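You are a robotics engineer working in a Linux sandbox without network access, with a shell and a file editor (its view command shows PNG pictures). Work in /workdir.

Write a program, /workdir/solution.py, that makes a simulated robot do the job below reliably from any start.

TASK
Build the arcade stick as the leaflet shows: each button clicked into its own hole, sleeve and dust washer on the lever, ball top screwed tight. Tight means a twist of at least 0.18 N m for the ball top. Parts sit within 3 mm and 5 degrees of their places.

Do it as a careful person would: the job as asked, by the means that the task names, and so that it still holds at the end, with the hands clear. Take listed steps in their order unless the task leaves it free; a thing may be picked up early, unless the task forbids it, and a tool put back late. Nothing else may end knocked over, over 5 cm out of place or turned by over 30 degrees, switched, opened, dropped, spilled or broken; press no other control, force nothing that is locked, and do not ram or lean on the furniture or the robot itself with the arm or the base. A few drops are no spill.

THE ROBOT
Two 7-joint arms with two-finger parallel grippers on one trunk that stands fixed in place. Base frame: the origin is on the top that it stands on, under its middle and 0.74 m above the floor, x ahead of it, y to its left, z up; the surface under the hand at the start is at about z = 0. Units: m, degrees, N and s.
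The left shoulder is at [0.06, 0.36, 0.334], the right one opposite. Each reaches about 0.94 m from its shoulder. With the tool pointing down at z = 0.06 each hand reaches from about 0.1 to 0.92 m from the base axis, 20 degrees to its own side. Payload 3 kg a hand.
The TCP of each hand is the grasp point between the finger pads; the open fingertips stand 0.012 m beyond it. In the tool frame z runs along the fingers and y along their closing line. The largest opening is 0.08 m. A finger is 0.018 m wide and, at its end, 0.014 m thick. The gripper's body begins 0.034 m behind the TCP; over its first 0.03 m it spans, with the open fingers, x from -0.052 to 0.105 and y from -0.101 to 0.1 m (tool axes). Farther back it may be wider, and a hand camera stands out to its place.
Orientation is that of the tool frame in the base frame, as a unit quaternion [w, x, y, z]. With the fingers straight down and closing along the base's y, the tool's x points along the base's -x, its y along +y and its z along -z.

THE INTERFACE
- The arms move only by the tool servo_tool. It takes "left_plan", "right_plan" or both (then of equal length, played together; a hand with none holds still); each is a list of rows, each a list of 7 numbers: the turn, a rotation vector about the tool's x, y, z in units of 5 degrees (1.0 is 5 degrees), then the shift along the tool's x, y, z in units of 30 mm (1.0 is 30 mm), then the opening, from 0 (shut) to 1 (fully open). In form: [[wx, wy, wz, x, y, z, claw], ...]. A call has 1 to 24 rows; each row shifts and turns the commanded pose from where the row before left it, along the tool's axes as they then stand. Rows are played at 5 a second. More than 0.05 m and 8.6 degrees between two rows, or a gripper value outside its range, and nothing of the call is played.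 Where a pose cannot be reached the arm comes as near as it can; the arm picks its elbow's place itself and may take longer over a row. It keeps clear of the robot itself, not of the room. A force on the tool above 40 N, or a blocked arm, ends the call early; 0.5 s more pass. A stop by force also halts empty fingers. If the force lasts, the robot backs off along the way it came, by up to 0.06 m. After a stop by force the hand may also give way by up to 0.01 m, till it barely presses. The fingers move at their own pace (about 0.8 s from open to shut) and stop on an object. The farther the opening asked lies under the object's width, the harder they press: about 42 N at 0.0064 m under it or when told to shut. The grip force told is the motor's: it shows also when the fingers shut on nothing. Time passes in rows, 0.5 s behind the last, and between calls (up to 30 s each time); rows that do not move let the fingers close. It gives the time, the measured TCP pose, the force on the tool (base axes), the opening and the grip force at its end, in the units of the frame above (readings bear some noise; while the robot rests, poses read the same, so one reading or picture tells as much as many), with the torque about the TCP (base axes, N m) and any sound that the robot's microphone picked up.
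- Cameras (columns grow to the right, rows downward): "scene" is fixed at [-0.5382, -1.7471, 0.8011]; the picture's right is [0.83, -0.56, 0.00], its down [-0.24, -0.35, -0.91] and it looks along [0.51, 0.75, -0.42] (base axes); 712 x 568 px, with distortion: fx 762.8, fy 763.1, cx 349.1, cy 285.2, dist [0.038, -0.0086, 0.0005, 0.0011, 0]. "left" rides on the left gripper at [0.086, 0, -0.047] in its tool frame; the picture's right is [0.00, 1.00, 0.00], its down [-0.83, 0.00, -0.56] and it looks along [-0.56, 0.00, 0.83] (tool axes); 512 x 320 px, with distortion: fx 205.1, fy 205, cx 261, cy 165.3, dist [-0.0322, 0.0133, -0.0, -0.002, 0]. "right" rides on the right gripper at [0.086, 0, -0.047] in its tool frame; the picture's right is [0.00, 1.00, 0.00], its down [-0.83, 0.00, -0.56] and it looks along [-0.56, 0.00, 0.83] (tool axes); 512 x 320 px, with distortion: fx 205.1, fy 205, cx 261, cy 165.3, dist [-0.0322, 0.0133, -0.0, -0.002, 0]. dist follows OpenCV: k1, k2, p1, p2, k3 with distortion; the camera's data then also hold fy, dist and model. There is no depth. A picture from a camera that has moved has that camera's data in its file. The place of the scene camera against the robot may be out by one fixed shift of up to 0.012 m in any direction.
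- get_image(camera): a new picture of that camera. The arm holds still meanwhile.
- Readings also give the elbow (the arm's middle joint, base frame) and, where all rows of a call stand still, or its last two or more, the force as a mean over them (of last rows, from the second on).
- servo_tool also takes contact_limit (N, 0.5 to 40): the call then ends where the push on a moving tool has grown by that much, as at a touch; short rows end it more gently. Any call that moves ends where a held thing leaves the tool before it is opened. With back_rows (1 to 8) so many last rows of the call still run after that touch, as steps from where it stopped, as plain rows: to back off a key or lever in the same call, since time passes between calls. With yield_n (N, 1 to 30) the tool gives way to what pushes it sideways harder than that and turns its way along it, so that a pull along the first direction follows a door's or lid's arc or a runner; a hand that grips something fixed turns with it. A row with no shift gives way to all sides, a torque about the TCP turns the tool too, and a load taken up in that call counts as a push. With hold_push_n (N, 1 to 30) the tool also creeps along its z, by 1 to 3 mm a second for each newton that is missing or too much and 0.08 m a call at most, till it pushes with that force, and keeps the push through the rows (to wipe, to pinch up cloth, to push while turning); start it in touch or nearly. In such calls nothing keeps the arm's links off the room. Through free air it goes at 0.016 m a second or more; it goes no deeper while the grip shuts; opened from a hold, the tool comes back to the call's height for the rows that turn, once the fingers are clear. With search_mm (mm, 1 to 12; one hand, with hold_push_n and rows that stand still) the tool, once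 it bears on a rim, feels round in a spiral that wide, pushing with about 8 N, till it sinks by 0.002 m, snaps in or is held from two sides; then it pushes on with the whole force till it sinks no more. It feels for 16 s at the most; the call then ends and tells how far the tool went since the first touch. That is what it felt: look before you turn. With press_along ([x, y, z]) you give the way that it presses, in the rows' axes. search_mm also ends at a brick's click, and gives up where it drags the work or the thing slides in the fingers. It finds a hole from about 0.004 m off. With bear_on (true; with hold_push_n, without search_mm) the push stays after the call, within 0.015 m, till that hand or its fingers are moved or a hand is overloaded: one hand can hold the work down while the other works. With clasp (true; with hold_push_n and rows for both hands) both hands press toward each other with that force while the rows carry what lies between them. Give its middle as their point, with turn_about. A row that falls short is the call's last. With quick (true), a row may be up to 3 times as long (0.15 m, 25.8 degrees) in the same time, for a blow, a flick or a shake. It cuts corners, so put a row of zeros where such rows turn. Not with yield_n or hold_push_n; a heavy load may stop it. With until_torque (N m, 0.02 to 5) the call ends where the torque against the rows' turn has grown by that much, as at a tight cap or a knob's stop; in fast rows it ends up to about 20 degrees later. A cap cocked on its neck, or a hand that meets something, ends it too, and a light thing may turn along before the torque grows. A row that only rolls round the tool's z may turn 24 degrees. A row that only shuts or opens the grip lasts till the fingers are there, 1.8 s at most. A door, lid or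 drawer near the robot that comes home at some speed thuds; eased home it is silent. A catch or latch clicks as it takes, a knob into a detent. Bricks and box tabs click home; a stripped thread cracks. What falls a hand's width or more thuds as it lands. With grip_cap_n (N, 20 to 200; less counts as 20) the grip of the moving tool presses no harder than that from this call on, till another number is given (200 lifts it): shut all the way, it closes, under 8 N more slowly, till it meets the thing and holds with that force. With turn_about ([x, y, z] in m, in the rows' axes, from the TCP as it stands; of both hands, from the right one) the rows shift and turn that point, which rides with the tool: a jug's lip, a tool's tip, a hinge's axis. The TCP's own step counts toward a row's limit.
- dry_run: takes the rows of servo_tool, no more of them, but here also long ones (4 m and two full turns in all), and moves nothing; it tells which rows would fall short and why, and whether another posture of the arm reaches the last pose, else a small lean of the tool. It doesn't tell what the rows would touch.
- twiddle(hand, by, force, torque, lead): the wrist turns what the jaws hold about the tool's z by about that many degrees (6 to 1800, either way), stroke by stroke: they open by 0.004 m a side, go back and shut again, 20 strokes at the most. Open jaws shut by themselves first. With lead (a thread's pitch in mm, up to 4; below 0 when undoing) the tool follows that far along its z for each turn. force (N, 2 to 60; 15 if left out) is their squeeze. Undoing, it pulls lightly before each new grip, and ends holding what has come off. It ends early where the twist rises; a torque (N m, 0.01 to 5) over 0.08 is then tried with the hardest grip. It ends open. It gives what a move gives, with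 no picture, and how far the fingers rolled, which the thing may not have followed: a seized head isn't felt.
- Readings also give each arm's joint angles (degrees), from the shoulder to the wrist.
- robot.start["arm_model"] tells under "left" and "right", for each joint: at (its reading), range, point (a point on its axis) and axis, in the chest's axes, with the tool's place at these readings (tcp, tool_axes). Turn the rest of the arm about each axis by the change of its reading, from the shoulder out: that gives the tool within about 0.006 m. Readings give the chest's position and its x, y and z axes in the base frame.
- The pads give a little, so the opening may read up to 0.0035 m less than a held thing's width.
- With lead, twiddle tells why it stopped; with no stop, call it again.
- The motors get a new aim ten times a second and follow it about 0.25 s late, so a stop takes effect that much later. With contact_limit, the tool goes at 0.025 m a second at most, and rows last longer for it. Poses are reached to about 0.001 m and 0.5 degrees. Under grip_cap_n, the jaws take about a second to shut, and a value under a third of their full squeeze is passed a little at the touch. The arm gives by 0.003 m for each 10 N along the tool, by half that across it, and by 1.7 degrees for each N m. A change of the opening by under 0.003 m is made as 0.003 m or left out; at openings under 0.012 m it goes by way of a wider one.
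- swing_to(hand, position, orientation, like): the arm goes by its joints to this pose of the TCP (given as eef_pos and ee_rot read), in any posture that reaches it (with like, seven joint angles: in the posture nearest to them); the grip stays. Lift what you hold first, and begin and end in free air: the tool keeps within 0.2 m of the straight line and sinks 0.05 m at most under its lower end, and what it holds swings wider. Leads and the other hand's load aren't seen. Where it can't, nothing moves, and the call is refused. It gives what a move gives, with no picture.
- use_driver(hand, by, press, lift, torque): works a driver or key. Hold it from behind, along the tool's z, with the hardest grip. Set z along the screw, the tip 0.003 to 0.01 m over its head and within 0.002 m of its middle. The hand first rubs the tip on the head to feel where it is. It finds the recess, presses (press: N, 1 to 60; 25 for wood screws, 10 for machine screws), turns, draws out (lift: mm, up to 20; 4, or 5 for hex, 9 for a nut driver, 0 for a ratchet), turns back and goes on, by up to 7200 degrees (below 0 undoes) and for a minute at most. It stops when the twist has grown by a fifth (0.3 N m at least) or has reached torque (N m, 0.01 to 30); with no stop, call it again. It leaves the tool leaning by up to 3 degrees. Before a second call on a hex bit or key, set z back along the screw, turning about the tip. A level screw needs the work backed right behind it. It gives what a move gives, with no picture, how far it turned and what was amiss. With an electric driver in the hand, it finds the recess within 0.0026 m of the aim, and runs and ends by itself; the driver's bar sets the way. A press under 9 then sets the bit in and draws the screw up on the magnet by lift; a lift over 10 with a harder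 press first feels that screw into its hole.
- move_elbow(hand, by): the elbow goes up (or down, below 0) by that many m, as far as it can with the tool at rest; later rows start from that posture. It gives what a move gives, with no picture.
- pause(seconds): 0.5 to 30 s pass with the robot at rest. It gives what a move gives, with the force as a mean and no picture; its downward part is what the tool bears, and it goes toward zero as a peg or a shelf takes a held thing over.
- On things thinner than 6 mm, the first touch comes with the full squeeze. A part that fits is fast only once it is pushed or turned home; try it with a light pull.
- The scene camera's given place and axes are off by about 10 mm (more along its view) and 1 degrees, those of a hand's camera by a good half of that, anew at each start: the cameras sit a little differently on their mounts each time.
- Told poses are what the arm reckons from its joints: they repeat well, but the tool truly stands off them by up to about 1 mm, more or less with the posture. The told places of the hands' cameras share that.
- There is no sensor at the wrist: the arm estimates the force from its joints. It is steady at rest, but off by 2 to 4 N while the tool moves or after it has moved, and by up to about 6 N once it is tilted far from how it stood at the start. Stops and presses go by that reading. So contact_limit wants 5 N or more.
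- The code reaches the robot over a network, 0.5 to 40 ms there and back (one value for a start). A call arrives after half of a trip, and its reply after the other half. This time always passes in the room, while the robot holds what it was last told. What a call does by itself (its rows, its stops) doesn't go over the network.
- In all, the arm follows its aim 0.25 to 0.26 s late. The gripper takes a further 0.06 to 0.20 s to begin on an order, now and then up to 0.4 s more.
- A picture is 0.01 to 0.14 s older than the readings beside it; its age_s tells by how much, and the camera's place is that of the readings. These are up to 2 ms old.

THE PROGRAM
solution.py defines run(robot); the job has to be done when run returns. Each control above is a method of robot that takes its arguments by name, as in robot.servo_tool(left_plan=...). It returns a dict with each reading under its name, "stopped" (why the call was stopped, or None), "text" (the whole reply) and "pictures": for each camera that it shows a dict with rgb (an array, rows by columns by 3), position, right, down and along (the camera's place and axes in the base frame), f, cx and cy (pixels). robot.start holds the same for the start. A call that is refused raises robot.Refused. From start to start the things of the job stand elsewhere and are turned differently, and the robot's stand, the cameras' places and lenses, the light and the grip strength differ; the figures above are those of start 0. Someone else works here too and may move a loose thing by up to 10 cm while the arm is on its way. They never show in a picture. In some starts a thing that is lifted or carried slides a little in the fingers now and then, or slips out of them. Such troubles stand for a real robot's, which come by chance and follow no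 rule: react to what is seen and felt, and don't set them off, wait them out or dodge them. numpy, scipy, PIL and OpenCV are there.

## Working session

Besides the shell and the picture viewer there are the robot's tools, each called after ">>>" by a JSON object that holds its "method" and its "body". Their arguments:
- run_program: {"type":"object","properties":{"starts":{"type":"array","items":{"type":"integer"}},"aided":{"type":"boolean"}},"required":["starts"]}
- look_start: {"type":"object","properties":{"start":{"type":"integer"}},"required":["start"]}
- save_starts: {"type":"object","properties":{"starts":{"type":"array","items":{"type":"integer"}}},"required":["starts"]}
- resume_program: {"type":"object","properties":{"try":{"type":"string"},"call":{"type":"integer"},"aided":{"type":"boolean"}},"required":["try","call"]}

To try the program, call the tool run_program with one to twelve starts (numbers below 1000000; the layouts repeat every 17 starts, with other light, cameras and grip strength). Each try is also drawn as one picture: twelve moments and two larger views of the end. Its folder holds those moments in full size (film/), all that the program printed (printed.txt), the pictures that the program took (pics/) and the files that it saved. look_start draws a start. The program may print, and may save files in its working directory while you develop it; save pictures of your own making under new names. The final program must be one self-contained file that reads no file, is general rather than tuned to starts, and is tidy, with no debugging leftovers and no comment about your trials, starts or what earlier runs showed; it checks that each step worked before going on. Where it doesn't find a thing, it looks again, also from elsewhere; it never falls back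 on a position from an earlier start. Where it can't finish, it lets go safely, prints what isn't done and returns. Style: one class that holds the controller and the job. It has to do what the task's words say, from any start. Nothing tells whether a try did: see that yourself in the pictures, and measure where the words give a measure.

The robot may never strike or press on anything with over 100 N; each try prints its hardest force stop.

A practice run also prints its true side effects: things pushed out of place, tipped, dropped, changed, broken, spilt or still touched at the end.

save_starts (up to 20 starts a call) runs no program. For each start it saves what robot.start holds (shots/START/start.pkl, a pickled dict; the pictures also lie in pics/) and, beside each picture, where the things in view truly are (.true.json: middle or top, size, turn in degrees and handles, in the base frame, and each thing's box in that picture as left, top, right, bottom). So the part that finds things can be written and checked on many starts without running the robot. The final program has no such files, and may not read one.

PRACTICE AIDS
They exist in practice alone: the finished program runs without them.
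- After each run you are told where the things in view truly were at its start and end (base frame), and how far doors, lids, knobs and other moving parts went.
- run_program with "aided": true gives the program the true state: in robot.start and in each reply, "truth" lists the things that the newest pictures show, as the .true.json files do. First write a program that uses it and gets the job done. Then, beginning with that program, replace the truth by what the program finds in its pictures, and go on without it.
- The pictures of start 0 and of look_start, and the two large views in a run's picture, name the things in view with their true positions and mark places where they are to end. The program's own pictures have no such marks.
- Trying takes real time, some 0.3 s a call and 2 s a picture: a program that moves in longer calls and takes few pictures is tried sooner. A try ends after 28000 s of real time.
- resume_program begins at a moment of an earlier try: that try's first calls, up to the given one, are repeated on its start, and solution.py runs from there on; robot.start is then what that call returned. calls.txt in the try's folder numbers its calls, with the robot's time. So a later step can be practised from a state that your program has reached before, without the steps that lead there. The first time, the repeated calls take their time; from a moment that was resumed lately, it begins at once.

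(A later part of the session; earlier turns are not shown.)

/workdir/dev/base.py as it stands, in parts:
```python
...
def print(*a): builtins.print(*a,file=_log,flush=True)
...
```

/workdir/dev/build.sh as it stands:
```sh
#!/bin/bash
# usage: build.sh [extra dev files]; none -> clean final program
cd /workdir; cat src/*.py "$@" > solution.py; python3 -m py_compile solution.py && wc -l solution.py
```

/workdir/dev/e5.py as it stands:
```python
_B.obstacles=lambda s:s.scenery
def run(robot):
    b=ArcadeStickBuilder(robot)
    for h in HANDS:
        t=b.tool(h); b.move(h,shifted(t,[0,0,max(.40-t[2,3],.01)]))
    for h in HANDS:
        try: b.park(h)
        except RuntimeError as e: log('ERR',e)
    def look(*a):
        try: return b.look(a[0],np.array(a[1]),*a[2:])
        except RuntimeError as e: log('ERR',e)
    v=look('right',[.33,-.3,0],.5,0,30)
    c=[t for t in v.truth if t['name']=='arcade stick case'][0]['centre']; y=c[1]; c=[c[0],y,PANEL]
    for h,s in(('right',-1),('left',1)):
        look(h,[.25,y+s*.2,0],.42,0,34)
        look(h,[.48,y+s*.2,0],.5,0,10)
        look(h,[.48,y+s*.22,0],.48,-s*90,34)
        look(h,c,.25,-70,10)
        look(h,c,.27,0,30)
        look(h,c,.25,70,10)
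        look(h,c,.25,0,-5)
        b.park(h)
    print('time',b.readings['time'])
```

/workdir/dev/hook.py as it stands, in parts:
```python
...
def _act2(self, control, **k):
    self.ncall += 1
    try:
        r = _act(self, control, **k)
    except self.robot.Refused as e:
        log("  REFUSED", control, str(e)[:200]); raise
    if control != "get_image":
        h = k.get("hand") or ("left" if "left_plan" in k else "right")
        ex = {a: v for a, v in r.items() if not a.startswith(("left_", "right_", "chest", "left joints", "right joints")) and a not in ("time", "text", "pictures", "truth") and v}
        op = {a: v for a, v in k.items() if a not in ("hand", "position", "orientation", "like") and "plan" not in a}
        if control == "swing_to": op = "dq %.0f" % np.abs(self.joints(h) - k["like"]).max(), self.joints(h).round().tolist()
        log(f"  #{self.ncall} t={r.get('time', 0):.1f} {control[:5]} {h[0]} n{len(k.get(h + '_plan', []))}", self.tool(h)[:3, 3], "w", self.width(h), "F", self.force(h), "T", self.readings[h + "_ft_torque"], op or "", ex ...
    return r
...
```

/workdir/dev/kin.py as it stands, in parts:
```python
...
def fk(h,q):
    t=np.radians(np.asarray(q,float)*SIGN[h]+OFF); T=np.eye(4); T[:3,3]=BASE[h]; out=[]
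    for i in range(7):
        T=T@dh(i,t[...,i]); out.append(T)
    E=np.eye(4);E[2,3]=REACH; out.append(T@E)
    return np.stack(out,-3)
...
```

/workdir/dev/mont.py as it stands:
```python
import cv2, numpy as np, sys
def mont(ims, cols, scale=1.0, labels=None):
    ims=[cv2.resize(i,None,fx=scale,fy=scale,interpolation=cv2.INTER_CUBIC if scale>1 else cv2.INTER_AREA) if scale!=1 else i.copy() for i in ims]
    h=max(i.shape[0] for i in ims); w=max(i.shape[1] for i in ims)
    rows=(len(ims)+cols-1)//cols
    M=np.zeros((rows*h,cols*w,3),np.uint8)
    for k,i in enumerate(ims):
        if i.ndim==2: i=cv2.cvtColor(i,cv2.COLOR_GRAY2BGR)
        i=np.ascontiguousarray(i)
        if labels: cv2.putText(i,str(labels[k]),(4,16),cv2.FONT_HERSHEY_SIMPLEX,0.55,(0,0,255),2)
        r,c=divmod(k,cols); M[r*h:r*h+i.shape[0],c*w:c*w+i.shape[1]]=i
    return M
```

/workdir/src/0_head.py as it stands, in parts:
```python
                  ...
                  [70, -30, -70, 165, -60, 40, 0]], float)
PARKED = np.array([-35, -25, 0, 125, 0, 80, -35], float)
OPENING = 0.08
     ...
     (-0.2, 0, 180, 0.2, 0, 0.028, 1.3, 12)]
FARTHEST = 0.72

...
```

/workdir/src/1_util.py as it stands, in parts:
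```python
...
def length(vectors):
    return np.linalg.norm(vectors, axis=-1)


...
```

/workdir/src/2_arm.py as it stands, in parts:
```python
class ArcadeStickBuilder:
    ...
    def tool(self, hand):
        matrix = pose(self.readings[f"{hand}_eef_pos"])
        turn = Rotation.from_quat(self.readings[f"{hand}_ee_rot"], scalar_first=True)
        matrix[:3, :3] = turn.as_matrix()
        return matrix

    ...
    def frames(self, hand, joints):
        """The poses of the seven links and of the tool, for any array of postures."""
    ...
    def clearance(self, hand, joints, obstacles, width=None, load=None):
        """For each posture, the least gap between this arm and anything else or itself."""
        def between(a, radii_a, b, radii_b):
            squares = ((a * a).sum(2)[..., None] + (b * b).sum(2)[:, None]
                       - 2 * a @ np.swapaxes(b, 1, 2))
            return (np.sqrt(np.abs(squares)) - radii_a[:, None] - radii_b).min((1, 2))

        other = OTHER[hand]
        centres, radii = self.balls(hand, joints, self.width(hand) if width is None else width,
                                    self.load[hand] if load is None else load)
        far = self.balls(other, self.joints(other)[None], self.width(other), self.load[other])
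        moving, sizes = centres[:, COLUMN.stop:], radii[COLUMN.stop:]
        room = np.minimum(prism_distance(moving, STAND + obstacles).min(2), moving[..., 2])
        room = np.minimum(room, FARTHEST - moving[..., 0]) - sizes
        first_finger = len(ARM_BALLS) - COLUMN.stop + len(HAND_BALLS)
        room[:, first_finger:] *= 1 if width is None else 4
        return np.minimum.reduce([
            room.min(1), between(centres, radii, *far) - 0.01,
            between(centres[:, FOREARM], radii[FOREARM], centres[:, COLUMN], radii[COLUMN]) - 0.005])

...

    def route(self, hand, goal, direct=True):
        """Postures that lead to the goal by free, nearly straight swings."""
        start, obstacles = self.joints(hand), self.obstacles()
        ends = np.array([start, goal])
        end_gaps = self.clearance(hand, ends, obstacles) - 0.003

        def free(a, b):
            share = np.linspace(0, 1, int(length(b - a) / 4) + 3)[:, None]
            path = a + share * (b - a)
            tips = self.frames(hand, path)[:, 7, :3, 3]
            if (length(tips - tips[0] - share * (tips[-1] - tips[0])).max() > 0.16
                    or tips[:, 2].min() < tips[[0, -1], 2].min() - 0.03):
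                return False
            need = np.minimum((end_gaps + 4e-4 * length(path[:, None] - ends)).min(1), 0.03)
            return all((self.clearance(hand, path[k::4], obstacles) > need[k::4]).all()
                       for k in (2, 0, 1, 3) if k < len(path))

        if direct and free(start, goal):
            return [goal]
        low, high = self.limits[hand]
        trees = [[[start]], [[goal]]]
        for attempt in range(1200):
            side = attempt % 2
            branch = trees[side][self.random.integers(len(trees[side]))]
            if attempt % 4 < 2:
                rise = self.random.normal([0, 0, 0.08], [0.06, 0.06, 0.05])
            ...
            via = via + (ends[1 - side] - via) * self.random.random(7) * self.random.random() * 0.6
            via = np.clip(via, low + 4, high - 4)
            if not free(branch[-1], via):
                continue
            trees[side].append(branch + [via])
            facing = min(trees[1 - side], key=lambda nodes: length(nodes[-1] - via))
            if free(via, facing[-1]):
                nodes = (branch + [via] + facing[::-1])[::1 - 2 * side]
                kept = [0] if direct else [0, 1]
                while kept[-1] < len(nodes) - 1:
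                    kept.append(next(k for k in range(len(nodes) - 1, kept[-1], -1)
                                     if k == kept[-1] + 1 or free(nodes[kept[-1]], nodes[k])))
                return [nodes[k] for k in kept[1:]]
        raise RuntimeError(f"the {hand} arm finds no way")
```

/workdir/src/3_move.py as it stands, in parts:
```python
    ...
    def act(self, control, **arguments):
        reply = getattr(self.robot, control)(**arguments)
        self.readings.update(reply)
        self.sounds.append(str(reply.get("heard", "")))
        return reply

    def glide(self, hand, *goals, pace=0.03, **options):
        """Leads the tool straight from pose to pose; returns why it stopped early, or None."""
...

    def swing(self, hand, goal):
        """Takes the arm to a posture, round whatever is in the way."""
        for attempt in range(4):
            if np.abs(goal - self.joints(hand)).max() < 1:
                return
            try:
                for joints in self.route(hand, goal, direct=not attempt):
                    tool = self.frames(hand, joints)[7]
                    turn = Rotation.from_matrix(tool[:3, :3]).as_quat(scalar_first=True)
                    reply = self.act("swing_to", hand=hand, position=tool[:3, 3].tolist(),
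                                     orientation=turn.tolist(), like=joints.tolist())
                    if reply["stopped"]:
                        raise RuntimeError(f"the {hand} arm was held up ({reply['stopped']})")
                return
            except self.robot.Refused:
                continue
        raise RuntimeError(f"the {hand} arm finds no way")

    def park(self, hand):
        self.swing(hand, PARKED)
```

>>> {"method": "run_program", "body": {"starts": [15,10], "aided": true}}

```text
start 15: the program ran to its end; ended at 44 s after 37 calls; force stops 0; side effects: none; picture: runs/009_start15/film.png
truly, at the start (base frame, m): arcade stick case middle [0.299, -0.115, 0.044], turned -85.0 degrees; shaft sleeve middle [0.101, -0.127, 0.015], turned 73.0 degrees; dust washer middle [0.367, 0.119, 0.023], turned 88.0 degrees; orange arcade button middle [0.266, -0.43, 0.017], turned -66.0 degrees; pink arcade button middle [0.268, -0.298, 0.017], turned -165.0 degrees; white arcade button middle [0.208, -0.316, 0.017], turned 5.0 degrees; teal arcade button middle [0.556, -0.363, 0.017], turned -43.0 degrees; blue arcade button middle [0.393, -0.311, 0.017], turned -176.0 degrees; yellow arcade button middle [0.473, -0.383, 0.017], turned -135.0 degrees; ball top middle [0.276, 0.103, 0.027], turned 93.0 degrees; arcade stick leaflet middle [0.584, -0.106, 0.133], turned -88.0 degrees; gamepad leaflet middle [0.469, -0.66, 0.133], turned -90.0 degrees; peg block middle [0.367, 0.119, 0.014], turned -92.0 degrees; blue plug middle [0.414, 0.209, 0.006], turned 90.0 degrees; blue plug middle [0.414, 0.264, 0.006], turned 90.0 degrees; green plug middle [0.414, 0.321, 0.006], turned 90.0 degrees
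truly, at the end (base frame, m): arcade stick case middle [0.299, -0.115, 0.044], turned -85.0 degrees; shaft sleeve middle [0.101, -0.127, 0.015], turned 73.0 degrees; dust washer middle [0.367, 0.119, 0.023], turned 88.0 degrees; orange arcade button middle [0.266, -0.43, 0.017], turned -66.0 degrees; pink arcade button middle [0.268, -0.298, 0.017], turned -165.0 degrees; white arcade button middle [0.208, -0.316, 0.017], turned 5.0 degrees; teal arcade button middle [0.556, -0.363, 0.017], turned -43.0 degrees; blue arcade button middle [0.393, -0.311, 0.017], turned -176.0 degrees; yellow arcade button middle [0.473, -0.383, 0.017], turned -135.0 degrees; ball top middle [0.276, 0.103, 0.027], turned 93.0 degrees; gamepad leaflet middle [0.469, -0.66, 0.133], turned -90.0 degrees
time 43.8

start 10: the program crashed; ended at 51 s after 45 calls; force stops 2, the hardest at 40 N; side effects: none; picture: runs/009_start10/film.png
truly, at the start (base frame, m): arcade stick case middle [0.367, -0.403, 0.044], turned -89.0 degrees; shaft sleeve middle [0.568, -0.221, 0.015], turned 148.0 degrees; dust washer middle [0.33, -0.215, 0.023], turned 90.0 degrees; orange arcade button middle [0.247, -0.511, 0.017], turned 180.0 degrees; pink arcade button middle [0.252, -0.591, 0.017], turned -43.0 degrees; white arcade button middle [0.18, -0.509, 0.017], turned -61.0 degrees; teal arcade button middle [0.094, -0.561, 0.017], turned -56.0 degrees; blue arcade button middle [0.359, -0.632, 0.017], turned 130.0 degrees; yellow arcade button middle [0.128, -0.664, 0.017], turned -159.0 degrees; wiring chart middle [0.639, 0.16, 0.14], turned -90.0 degrees; blue plug middle [0.414, -0.091, 0.006], turned 90.0 degrees; blue plug middle [0.414, -0.036, 0.006],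 turned 90.0 degrees; green plug middle [0.414, 0.021, 0.006], turned 90.0 degrees; green plug middle [0.414, 0.076, 0.006], turned 90.0 degrees; switch board middle [0.51, 0.16, 0.031], turned -90.0 degrees; peg block middle [0.33, -0.215, 0.014], turned -90.0 degrees
truly, at the end (base frame, m): arcade stick case middle [0.367, -0.403, 0.044], turned -89.0 degrees; shaft sleeve middle [0.568, -0.221, 0.015], turned 148.0 degrees; dust washer middle [0.33, -0.215, 0.023], turned 90.0 degrees; orange arcade button middle [0.247, -0.511, 0.017], turned 180.0 degrees; pink arcade button middle [0.252, -0.591, 0.017], turned -43.0 degrees; white arcade button middle [0.18, -0.509, 0.017], turned -61.0 degrees; teal arcade button middle [0.094, -0.561, 0.017], turned -56.0 degrees; blue arcade button middle [0.359, -0.632, 0.017], turned 130.0 degrees; yellow arcade button middle [0.128, -0.664, 0.017], turned -159.0 degrees; ball top middle [0.138, -0.245, 0.017], turned 54.0 degrees; arcade stick leaflet middle [0.598, -0.471, 0.133], turned -84.0 degrees
Traceback (most recent call last):
  File "solution.py", line 489, in run
    b.park(h)
    ~~~~~~^^^
  File "solution.py", line 404, in park
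    self.swing(hand, PARKED)
    ~~~~~~~~~~^^^^^^^^^^^^^^
  File "solution.py", line 397, in swing
    raise RuntimeError(f"the {hand} arm was held up ({reply['stopped']})")
RuntimeError: the left arm was held up (stopped (left hand): the force on the tool passed its limit at 40 N (the readings are from after the stop); the commanded pose is now the measured one)
```

```bash
cd /workdir; cut -c1-260 runs/009_start10/log.txt | tail -22; cat > dev/vs.py <<'E'
import sys,pickle,glob; sys.path.insert(0,'/workdir/dev')
from types import SimpleNamespace
from mont import *
def views(run):
    run=run if '/' in run else sorted(glob.glob(f'/workdir/runs/{run}'))[-1]
    out=[]
    with open(run+'/views.pkl','rb') as f:
        while True:
            try: out.append(SimpleNamespace(**pickle.load(f)))
            except EOFError: return out
def save(ims,cols=3,sc=1,labels=None): cv2.imwrite('/workdir/view/a.png',mont([np.ascontiguousarray(i[:,:,::-1]) if i.ndim==3 else i for i in ims],cols,sc,labels))
if __name__=='__main__':
    V=views(sys.argv[1]); idx=eval(sys.argv[2]) if len(sys.argv)>2 and sys.argv[2]!='-' else range(len(V))
    V=[V[i] for i in idx if i<len(V)]
    save([v.rgb for v in V],int(sys.argv[3]) if len(sys.argv)>3 else 3,float(sys.argv[4]) if len(sys.argv)>4 else 1,[f"{v.n} {v.hand[0]} {v.tag.split('/')[-1]}" for v in V])
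E
python3 dev/vs.py 009_start15 - 4 0.9
```

```text
  #25 PIC 8 left run/look/look
  #26 t=32.8 swing l n0 [ 0.3881 -0.2026  0.4114] w 0.08 F [-0.7  1.8 -1.4] T [-0.35, 0.0, -0.01] ('dq 0', [54.0, 21.0, 5.0, 78.0, 7.0, 87.0, 57.0]) {'stops so far': '1, the hardest at 40 N'}
  #27 PIC 9 left run/look/look
  #28 t=35.7 swing l n0 [ 0.4793 -0.1603  0.4008] w 0.08 F [-0.3 -0.6 -1.4] T [0.0, -0.06, -0.15] ('dq 4', [52.0, 36.0, 4.0, 54.0, -14.0, 105.0, -36.0]) {'stops so far': '1, the hardest at 40 N'}
  #29 PIC 10 left run/look/look
  #30 t=36.9 swing l n0 [ 0.4406 -0.1478  0.4708] w 0.08 F [-0.2 -0.1 -1.5] T [-0.11, -0.05, -0.05] ('dq 3', [63.0, 38.0, -12.0, 40.0, -5.0, 120.0, -40.0]) {'stops so far': '1, the hardest at 40 N'}
  #31 t=39.0 swing l n0 [ 0.3492 -0.3534  0.2198] w 0.08 F [ 0.7  1.7 -1.4] T [-0.23, 0.15, -0.01] ('dq 1', [67.0, 44.0, 2.0, 70.0, -1.0, 61.0, -2.0]) {'stops so far': '1, the hardest at 40 N'}
  #32 PIC 11 left run/look/look
  #33 t=40.4 swing l n0 [ 0.333  -0.3692  0.241 ] w 0.08 F [ 1.9  0.9 -1.5] T [-0.17, 0.27, -0.03] ('dq 0', [69.0, 52.0, 2.0, 53.0, -1.0, 75.0, 25.0]) {'stops so far': '1, the hardest at 40 N'}
  #34 PIC 12 left run/look/look
  #35 t=43.2 swing l n0 [ 0.3767 -0.3752  0.2728] w 0.08 F [ 0.8  1.8 -1.1] T [-0.35, 0.23, -0.02] ('dq 3', [83.0, 45.0, -30.0, 70.0, 47.0, 58.0, 113.0]) {'stops so far': '1, the hardest at 40 N'}
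  #36 PIC 13 left run/look/look
  REFUSED swing_to it found no way there; nothing moved
  #38 t=44.4 swing l n0 [ 0.3732 -0.3759  0.3309] w 0.08 F [ 0.6  1.3 -1.2] T [-0.16, 0.21, 0.12] ('dq 3', [79.0, 46.0, -29.0, 58.0, 41.0, 72.0, 108.0]) {'stops so far': '1, the hardest at 40 N'}
  REFUSED swing_to it found no way there; nothing moved
  #40 t=45.7 swing l n0 [ 0.3757 -0.3448  0.2915] w 0.08 F [-1.4 -0.5  0.1] T [-0.02, -0.05, 0.01] ('dq 1', [64.0, 55.0, -10.0, 41.0, 28.0, 90.0, 115.0]) {'stops so far': '1, the hardest at 40 N'}
  REFUSED swing_to it found no way there; nothing moved
  #42 t=46.6 swing l n0 [ 0.3885 -0.3182  0.3136] w 0.08 F [-0.7  0.3 -1.5] T [-0.12, 0.07, -0.01] ('dq 4', [62.0, 54.0, -8.0, 39.0, 28.0, 96.0, 107.0]) {'stops so far': '1, the hardest at 40 N'}
  REFUSED swing_to it found no way there; nothing moved
ERR the left arm finds no way
  #44 t=49.4 swing l n0 [0.5408 0.3198 0.6788] w 0.08 F [-0.7  0.7 -0.8] T [-0.05, 0.06, 0.07] ('dq 0', [6.0, -10.0, -4.0, 81.0, 6.0, 99.0, 20.0]) {'stops so far': '1, the hardest at 40 N'}
  #45 t=51.2 swing l n0 [0.4634 0.5493 0.5181] w 0.08 F [-0.4 -3.3  2.7] T [0.18, 0.05, 0.0] ('dq 12', [-25.0, -21.0, -1.0, 114.0, 2.0, 85.0, -22.0]) {'stopped': 'stopped (left hand): the force on the tool passed its limit at 40 N (the readings are from after 
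```

View /workdir/view/a.png

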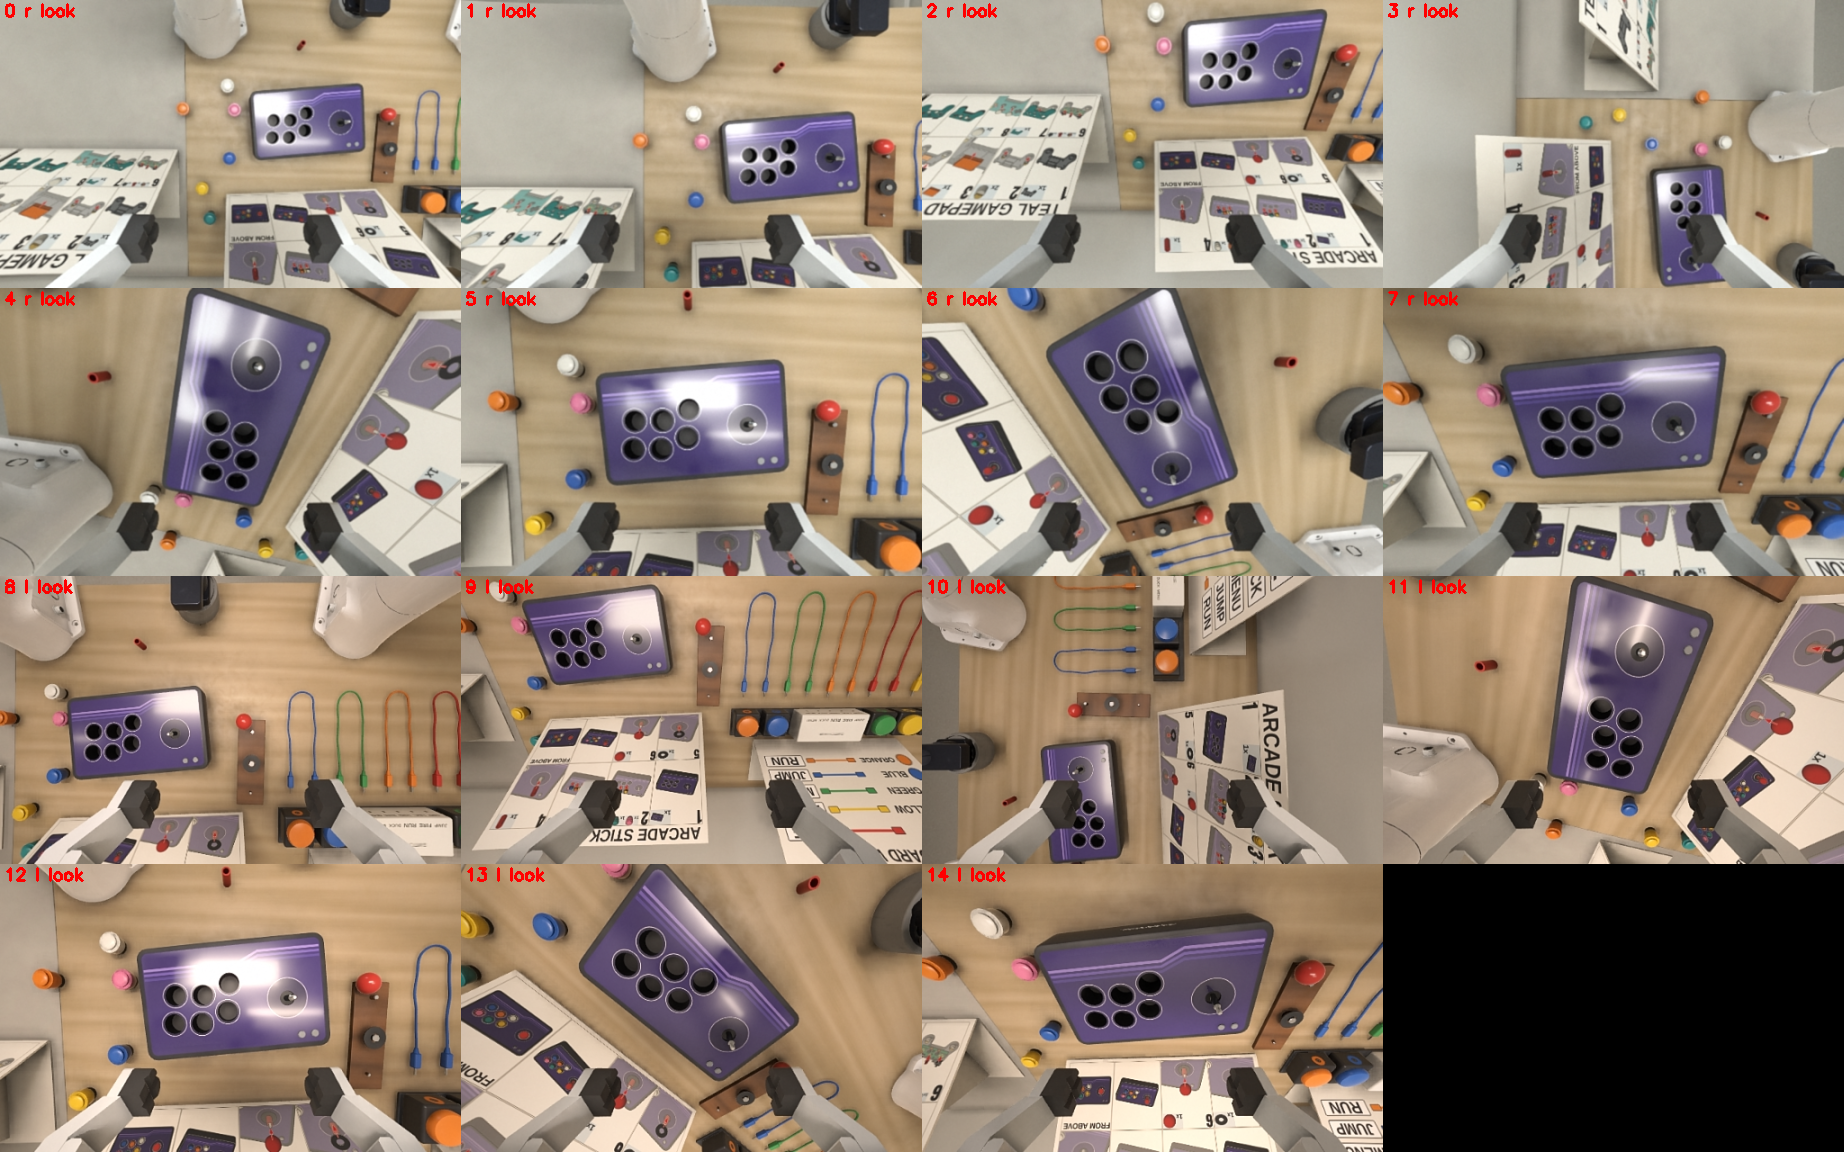

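View /workdir/runs/009_start10/film.png

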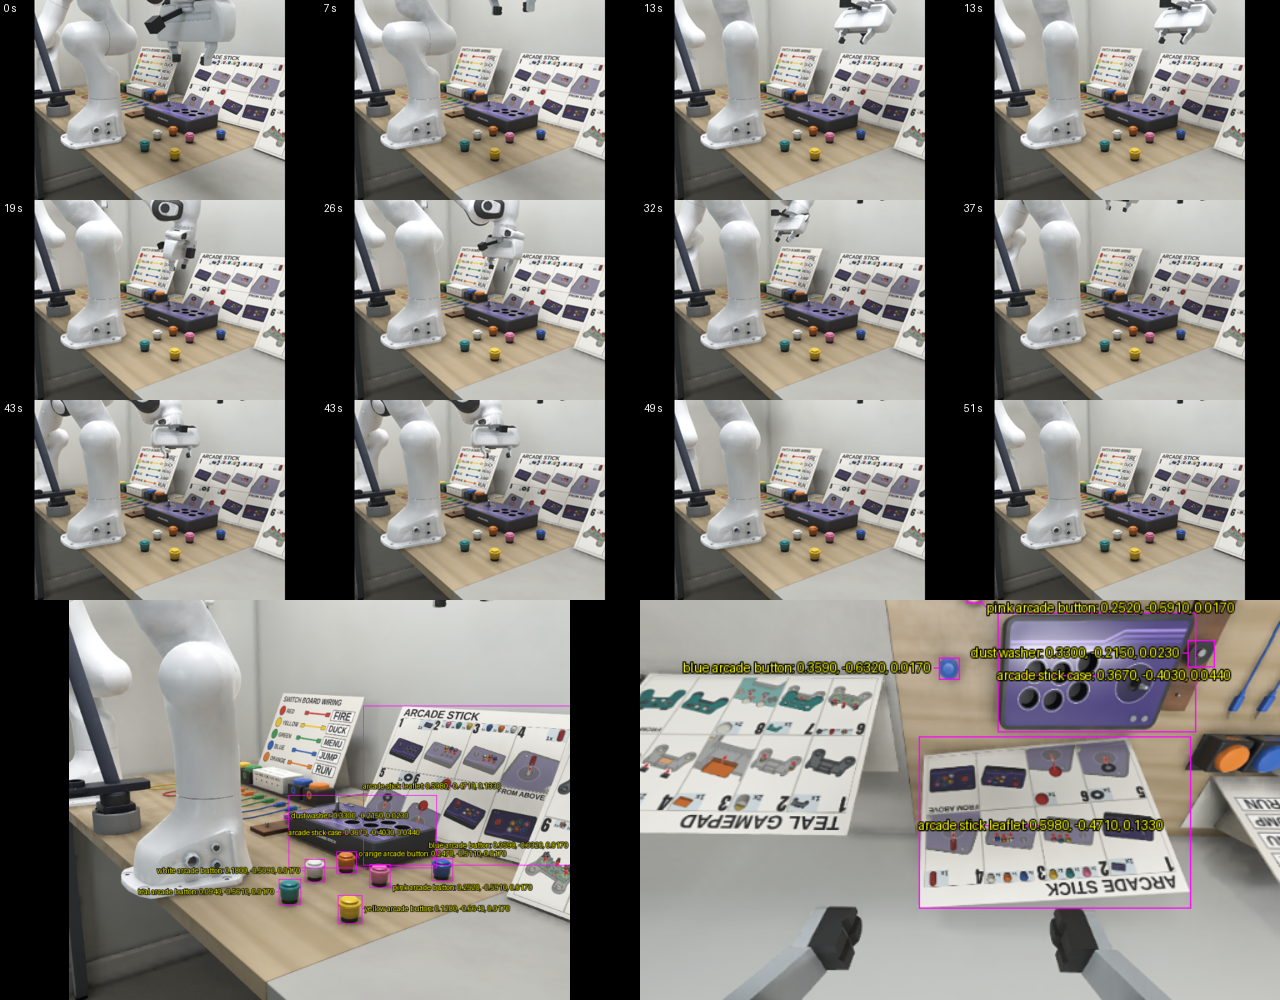

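```bash
cd /workdir && python3 - <<'E'
import sys; sys.path.insert(0,'dev')
from kin import *
np.set_printoptions(suppress=True,precision=3)
for q in ([0,-40,0,130,0,90,0],[0,-40,0,120,0,100,0],[0,-35,0,115,0,100,0],[-20,-35,0,115,0,100,-20]):
    F=fk('right',q); print(q,F[3,:3,3],F[5,:3,3],F[7,:3,3],F[7,:3,2])
E
python3 - <<'E'
s=open('/workdir/src/0_head.py').read()
s=s.replace('PARKED = np.array([-35, -25, 0, 125, 0, 80, -35], float)','''PARKED = {"left": np.array([0.0, -35, 0, 120, 0, 95, 0]),
          "right": np.array([-30.0, -35, 0, 120, 0, 95, -30])}''')
s=s.replace('FARTHEST = 0.72','WALLS = np.array([0.72, 0.55])')
open('/workdir/src/0_head.py','w').write(s)
s=open('/workdir/src/2_arm.py').read()
s=s.replace('FARTHEST - moving[..., 0]','(WALLS - moving[..., :2]).min(2)')
s=s.replace(", goal, direct=True):",", goal):").replace("if direct and free","if free").replace("[0] if direct else [0, 1]","[0]")
open('/workdir/src/2_arm.py','w').write(s)
s=open('/workdir/src/3_move.py').read()
a=s.index('    def swing(')
s=s[:a]+'''    def swing(self, hand, goal):
        """Takes the arm to a posture, round whatever is in the way."""
        if np.abs(goal - self.joints(hand)).max() < 1:
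            return
        for joints in self.route(hand, goal):
            tools = self.frames(hand, np.linspace(self.joints(hand), joints, 12))[1:, 7]
            turn = Rotation.from_matrix(tools[-1, :3, :3]).as_quat(scalar_first=True)
            try:
                stopped = self.act("swing_to", hand=hand, position=tools[-1, :3, 3].tolist(),
                                   orientation=turn.tolist(), like=joints.tolist())["stopped"]
            except self.robot.Refused:
                stopped = self.glide(hand, *tools)
            if stopped or length(self.tool(hand)[:3, 3] - tools[-1, :3, 3]) > 0.01:
                raise RuntimeError(f"the {hand} arm was held up ({stopped or 'out of reach'})")

    def park(self, hand):
        if np.abs(PARKED[hand] - self.joints(hand)).max() > 10:
            self.swing(hand, PARKED[hand])

'''
open('/workdir/src/3_move.py','w').write(s)
s=open('/workdir/dev/hook.py').read()
s=s.replace('str(e)[:200]); raise','str(e)[:200], np.round(k.get("like", 0)), np.round(k.get("position", 0), 3)); raise').replace('"pictures", "truth") and v}','"pictures", "truth", "stops so far") and v}')
open('/workdir/dev/hook.py','w').write(s)
E
sed -i "s/=PARKED$/=PARKED[h]/" dev/reach.py
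dev/build.sh dev/hook.py dev/e5.py
```

```text
[0, -40, 0, 130, 0, 90, 0] [-0.08  -0.36   0.629] [ 0.304 -0.36   0.712] [ 0.392 -0.36   0.505] [-0.  0. -1.]
[0, -40, 0, 120, 0, 100, 0] [-0.08  -0.36   0.629] [ 0.284 -0.36   0.777] [ 0.372 -0.36   0.57 ] [ 0.  0. -1.]
[0, -35, 0, 115, 0, 100, 0] [-0.054 -0.36   0.64 ] [ 0.31  -0.36   0.788] [ 0.398 -0.36   0.581] [-0.  0. -1.]
[-20, -35, 0, 115, 0, 100, -20] [-0.047 -0.321  0.64 ] [ 0.295 -0.446  0.788] [ 0.378 -0.476  0.581] [-0. -0. -1.]
489 solution.py
```

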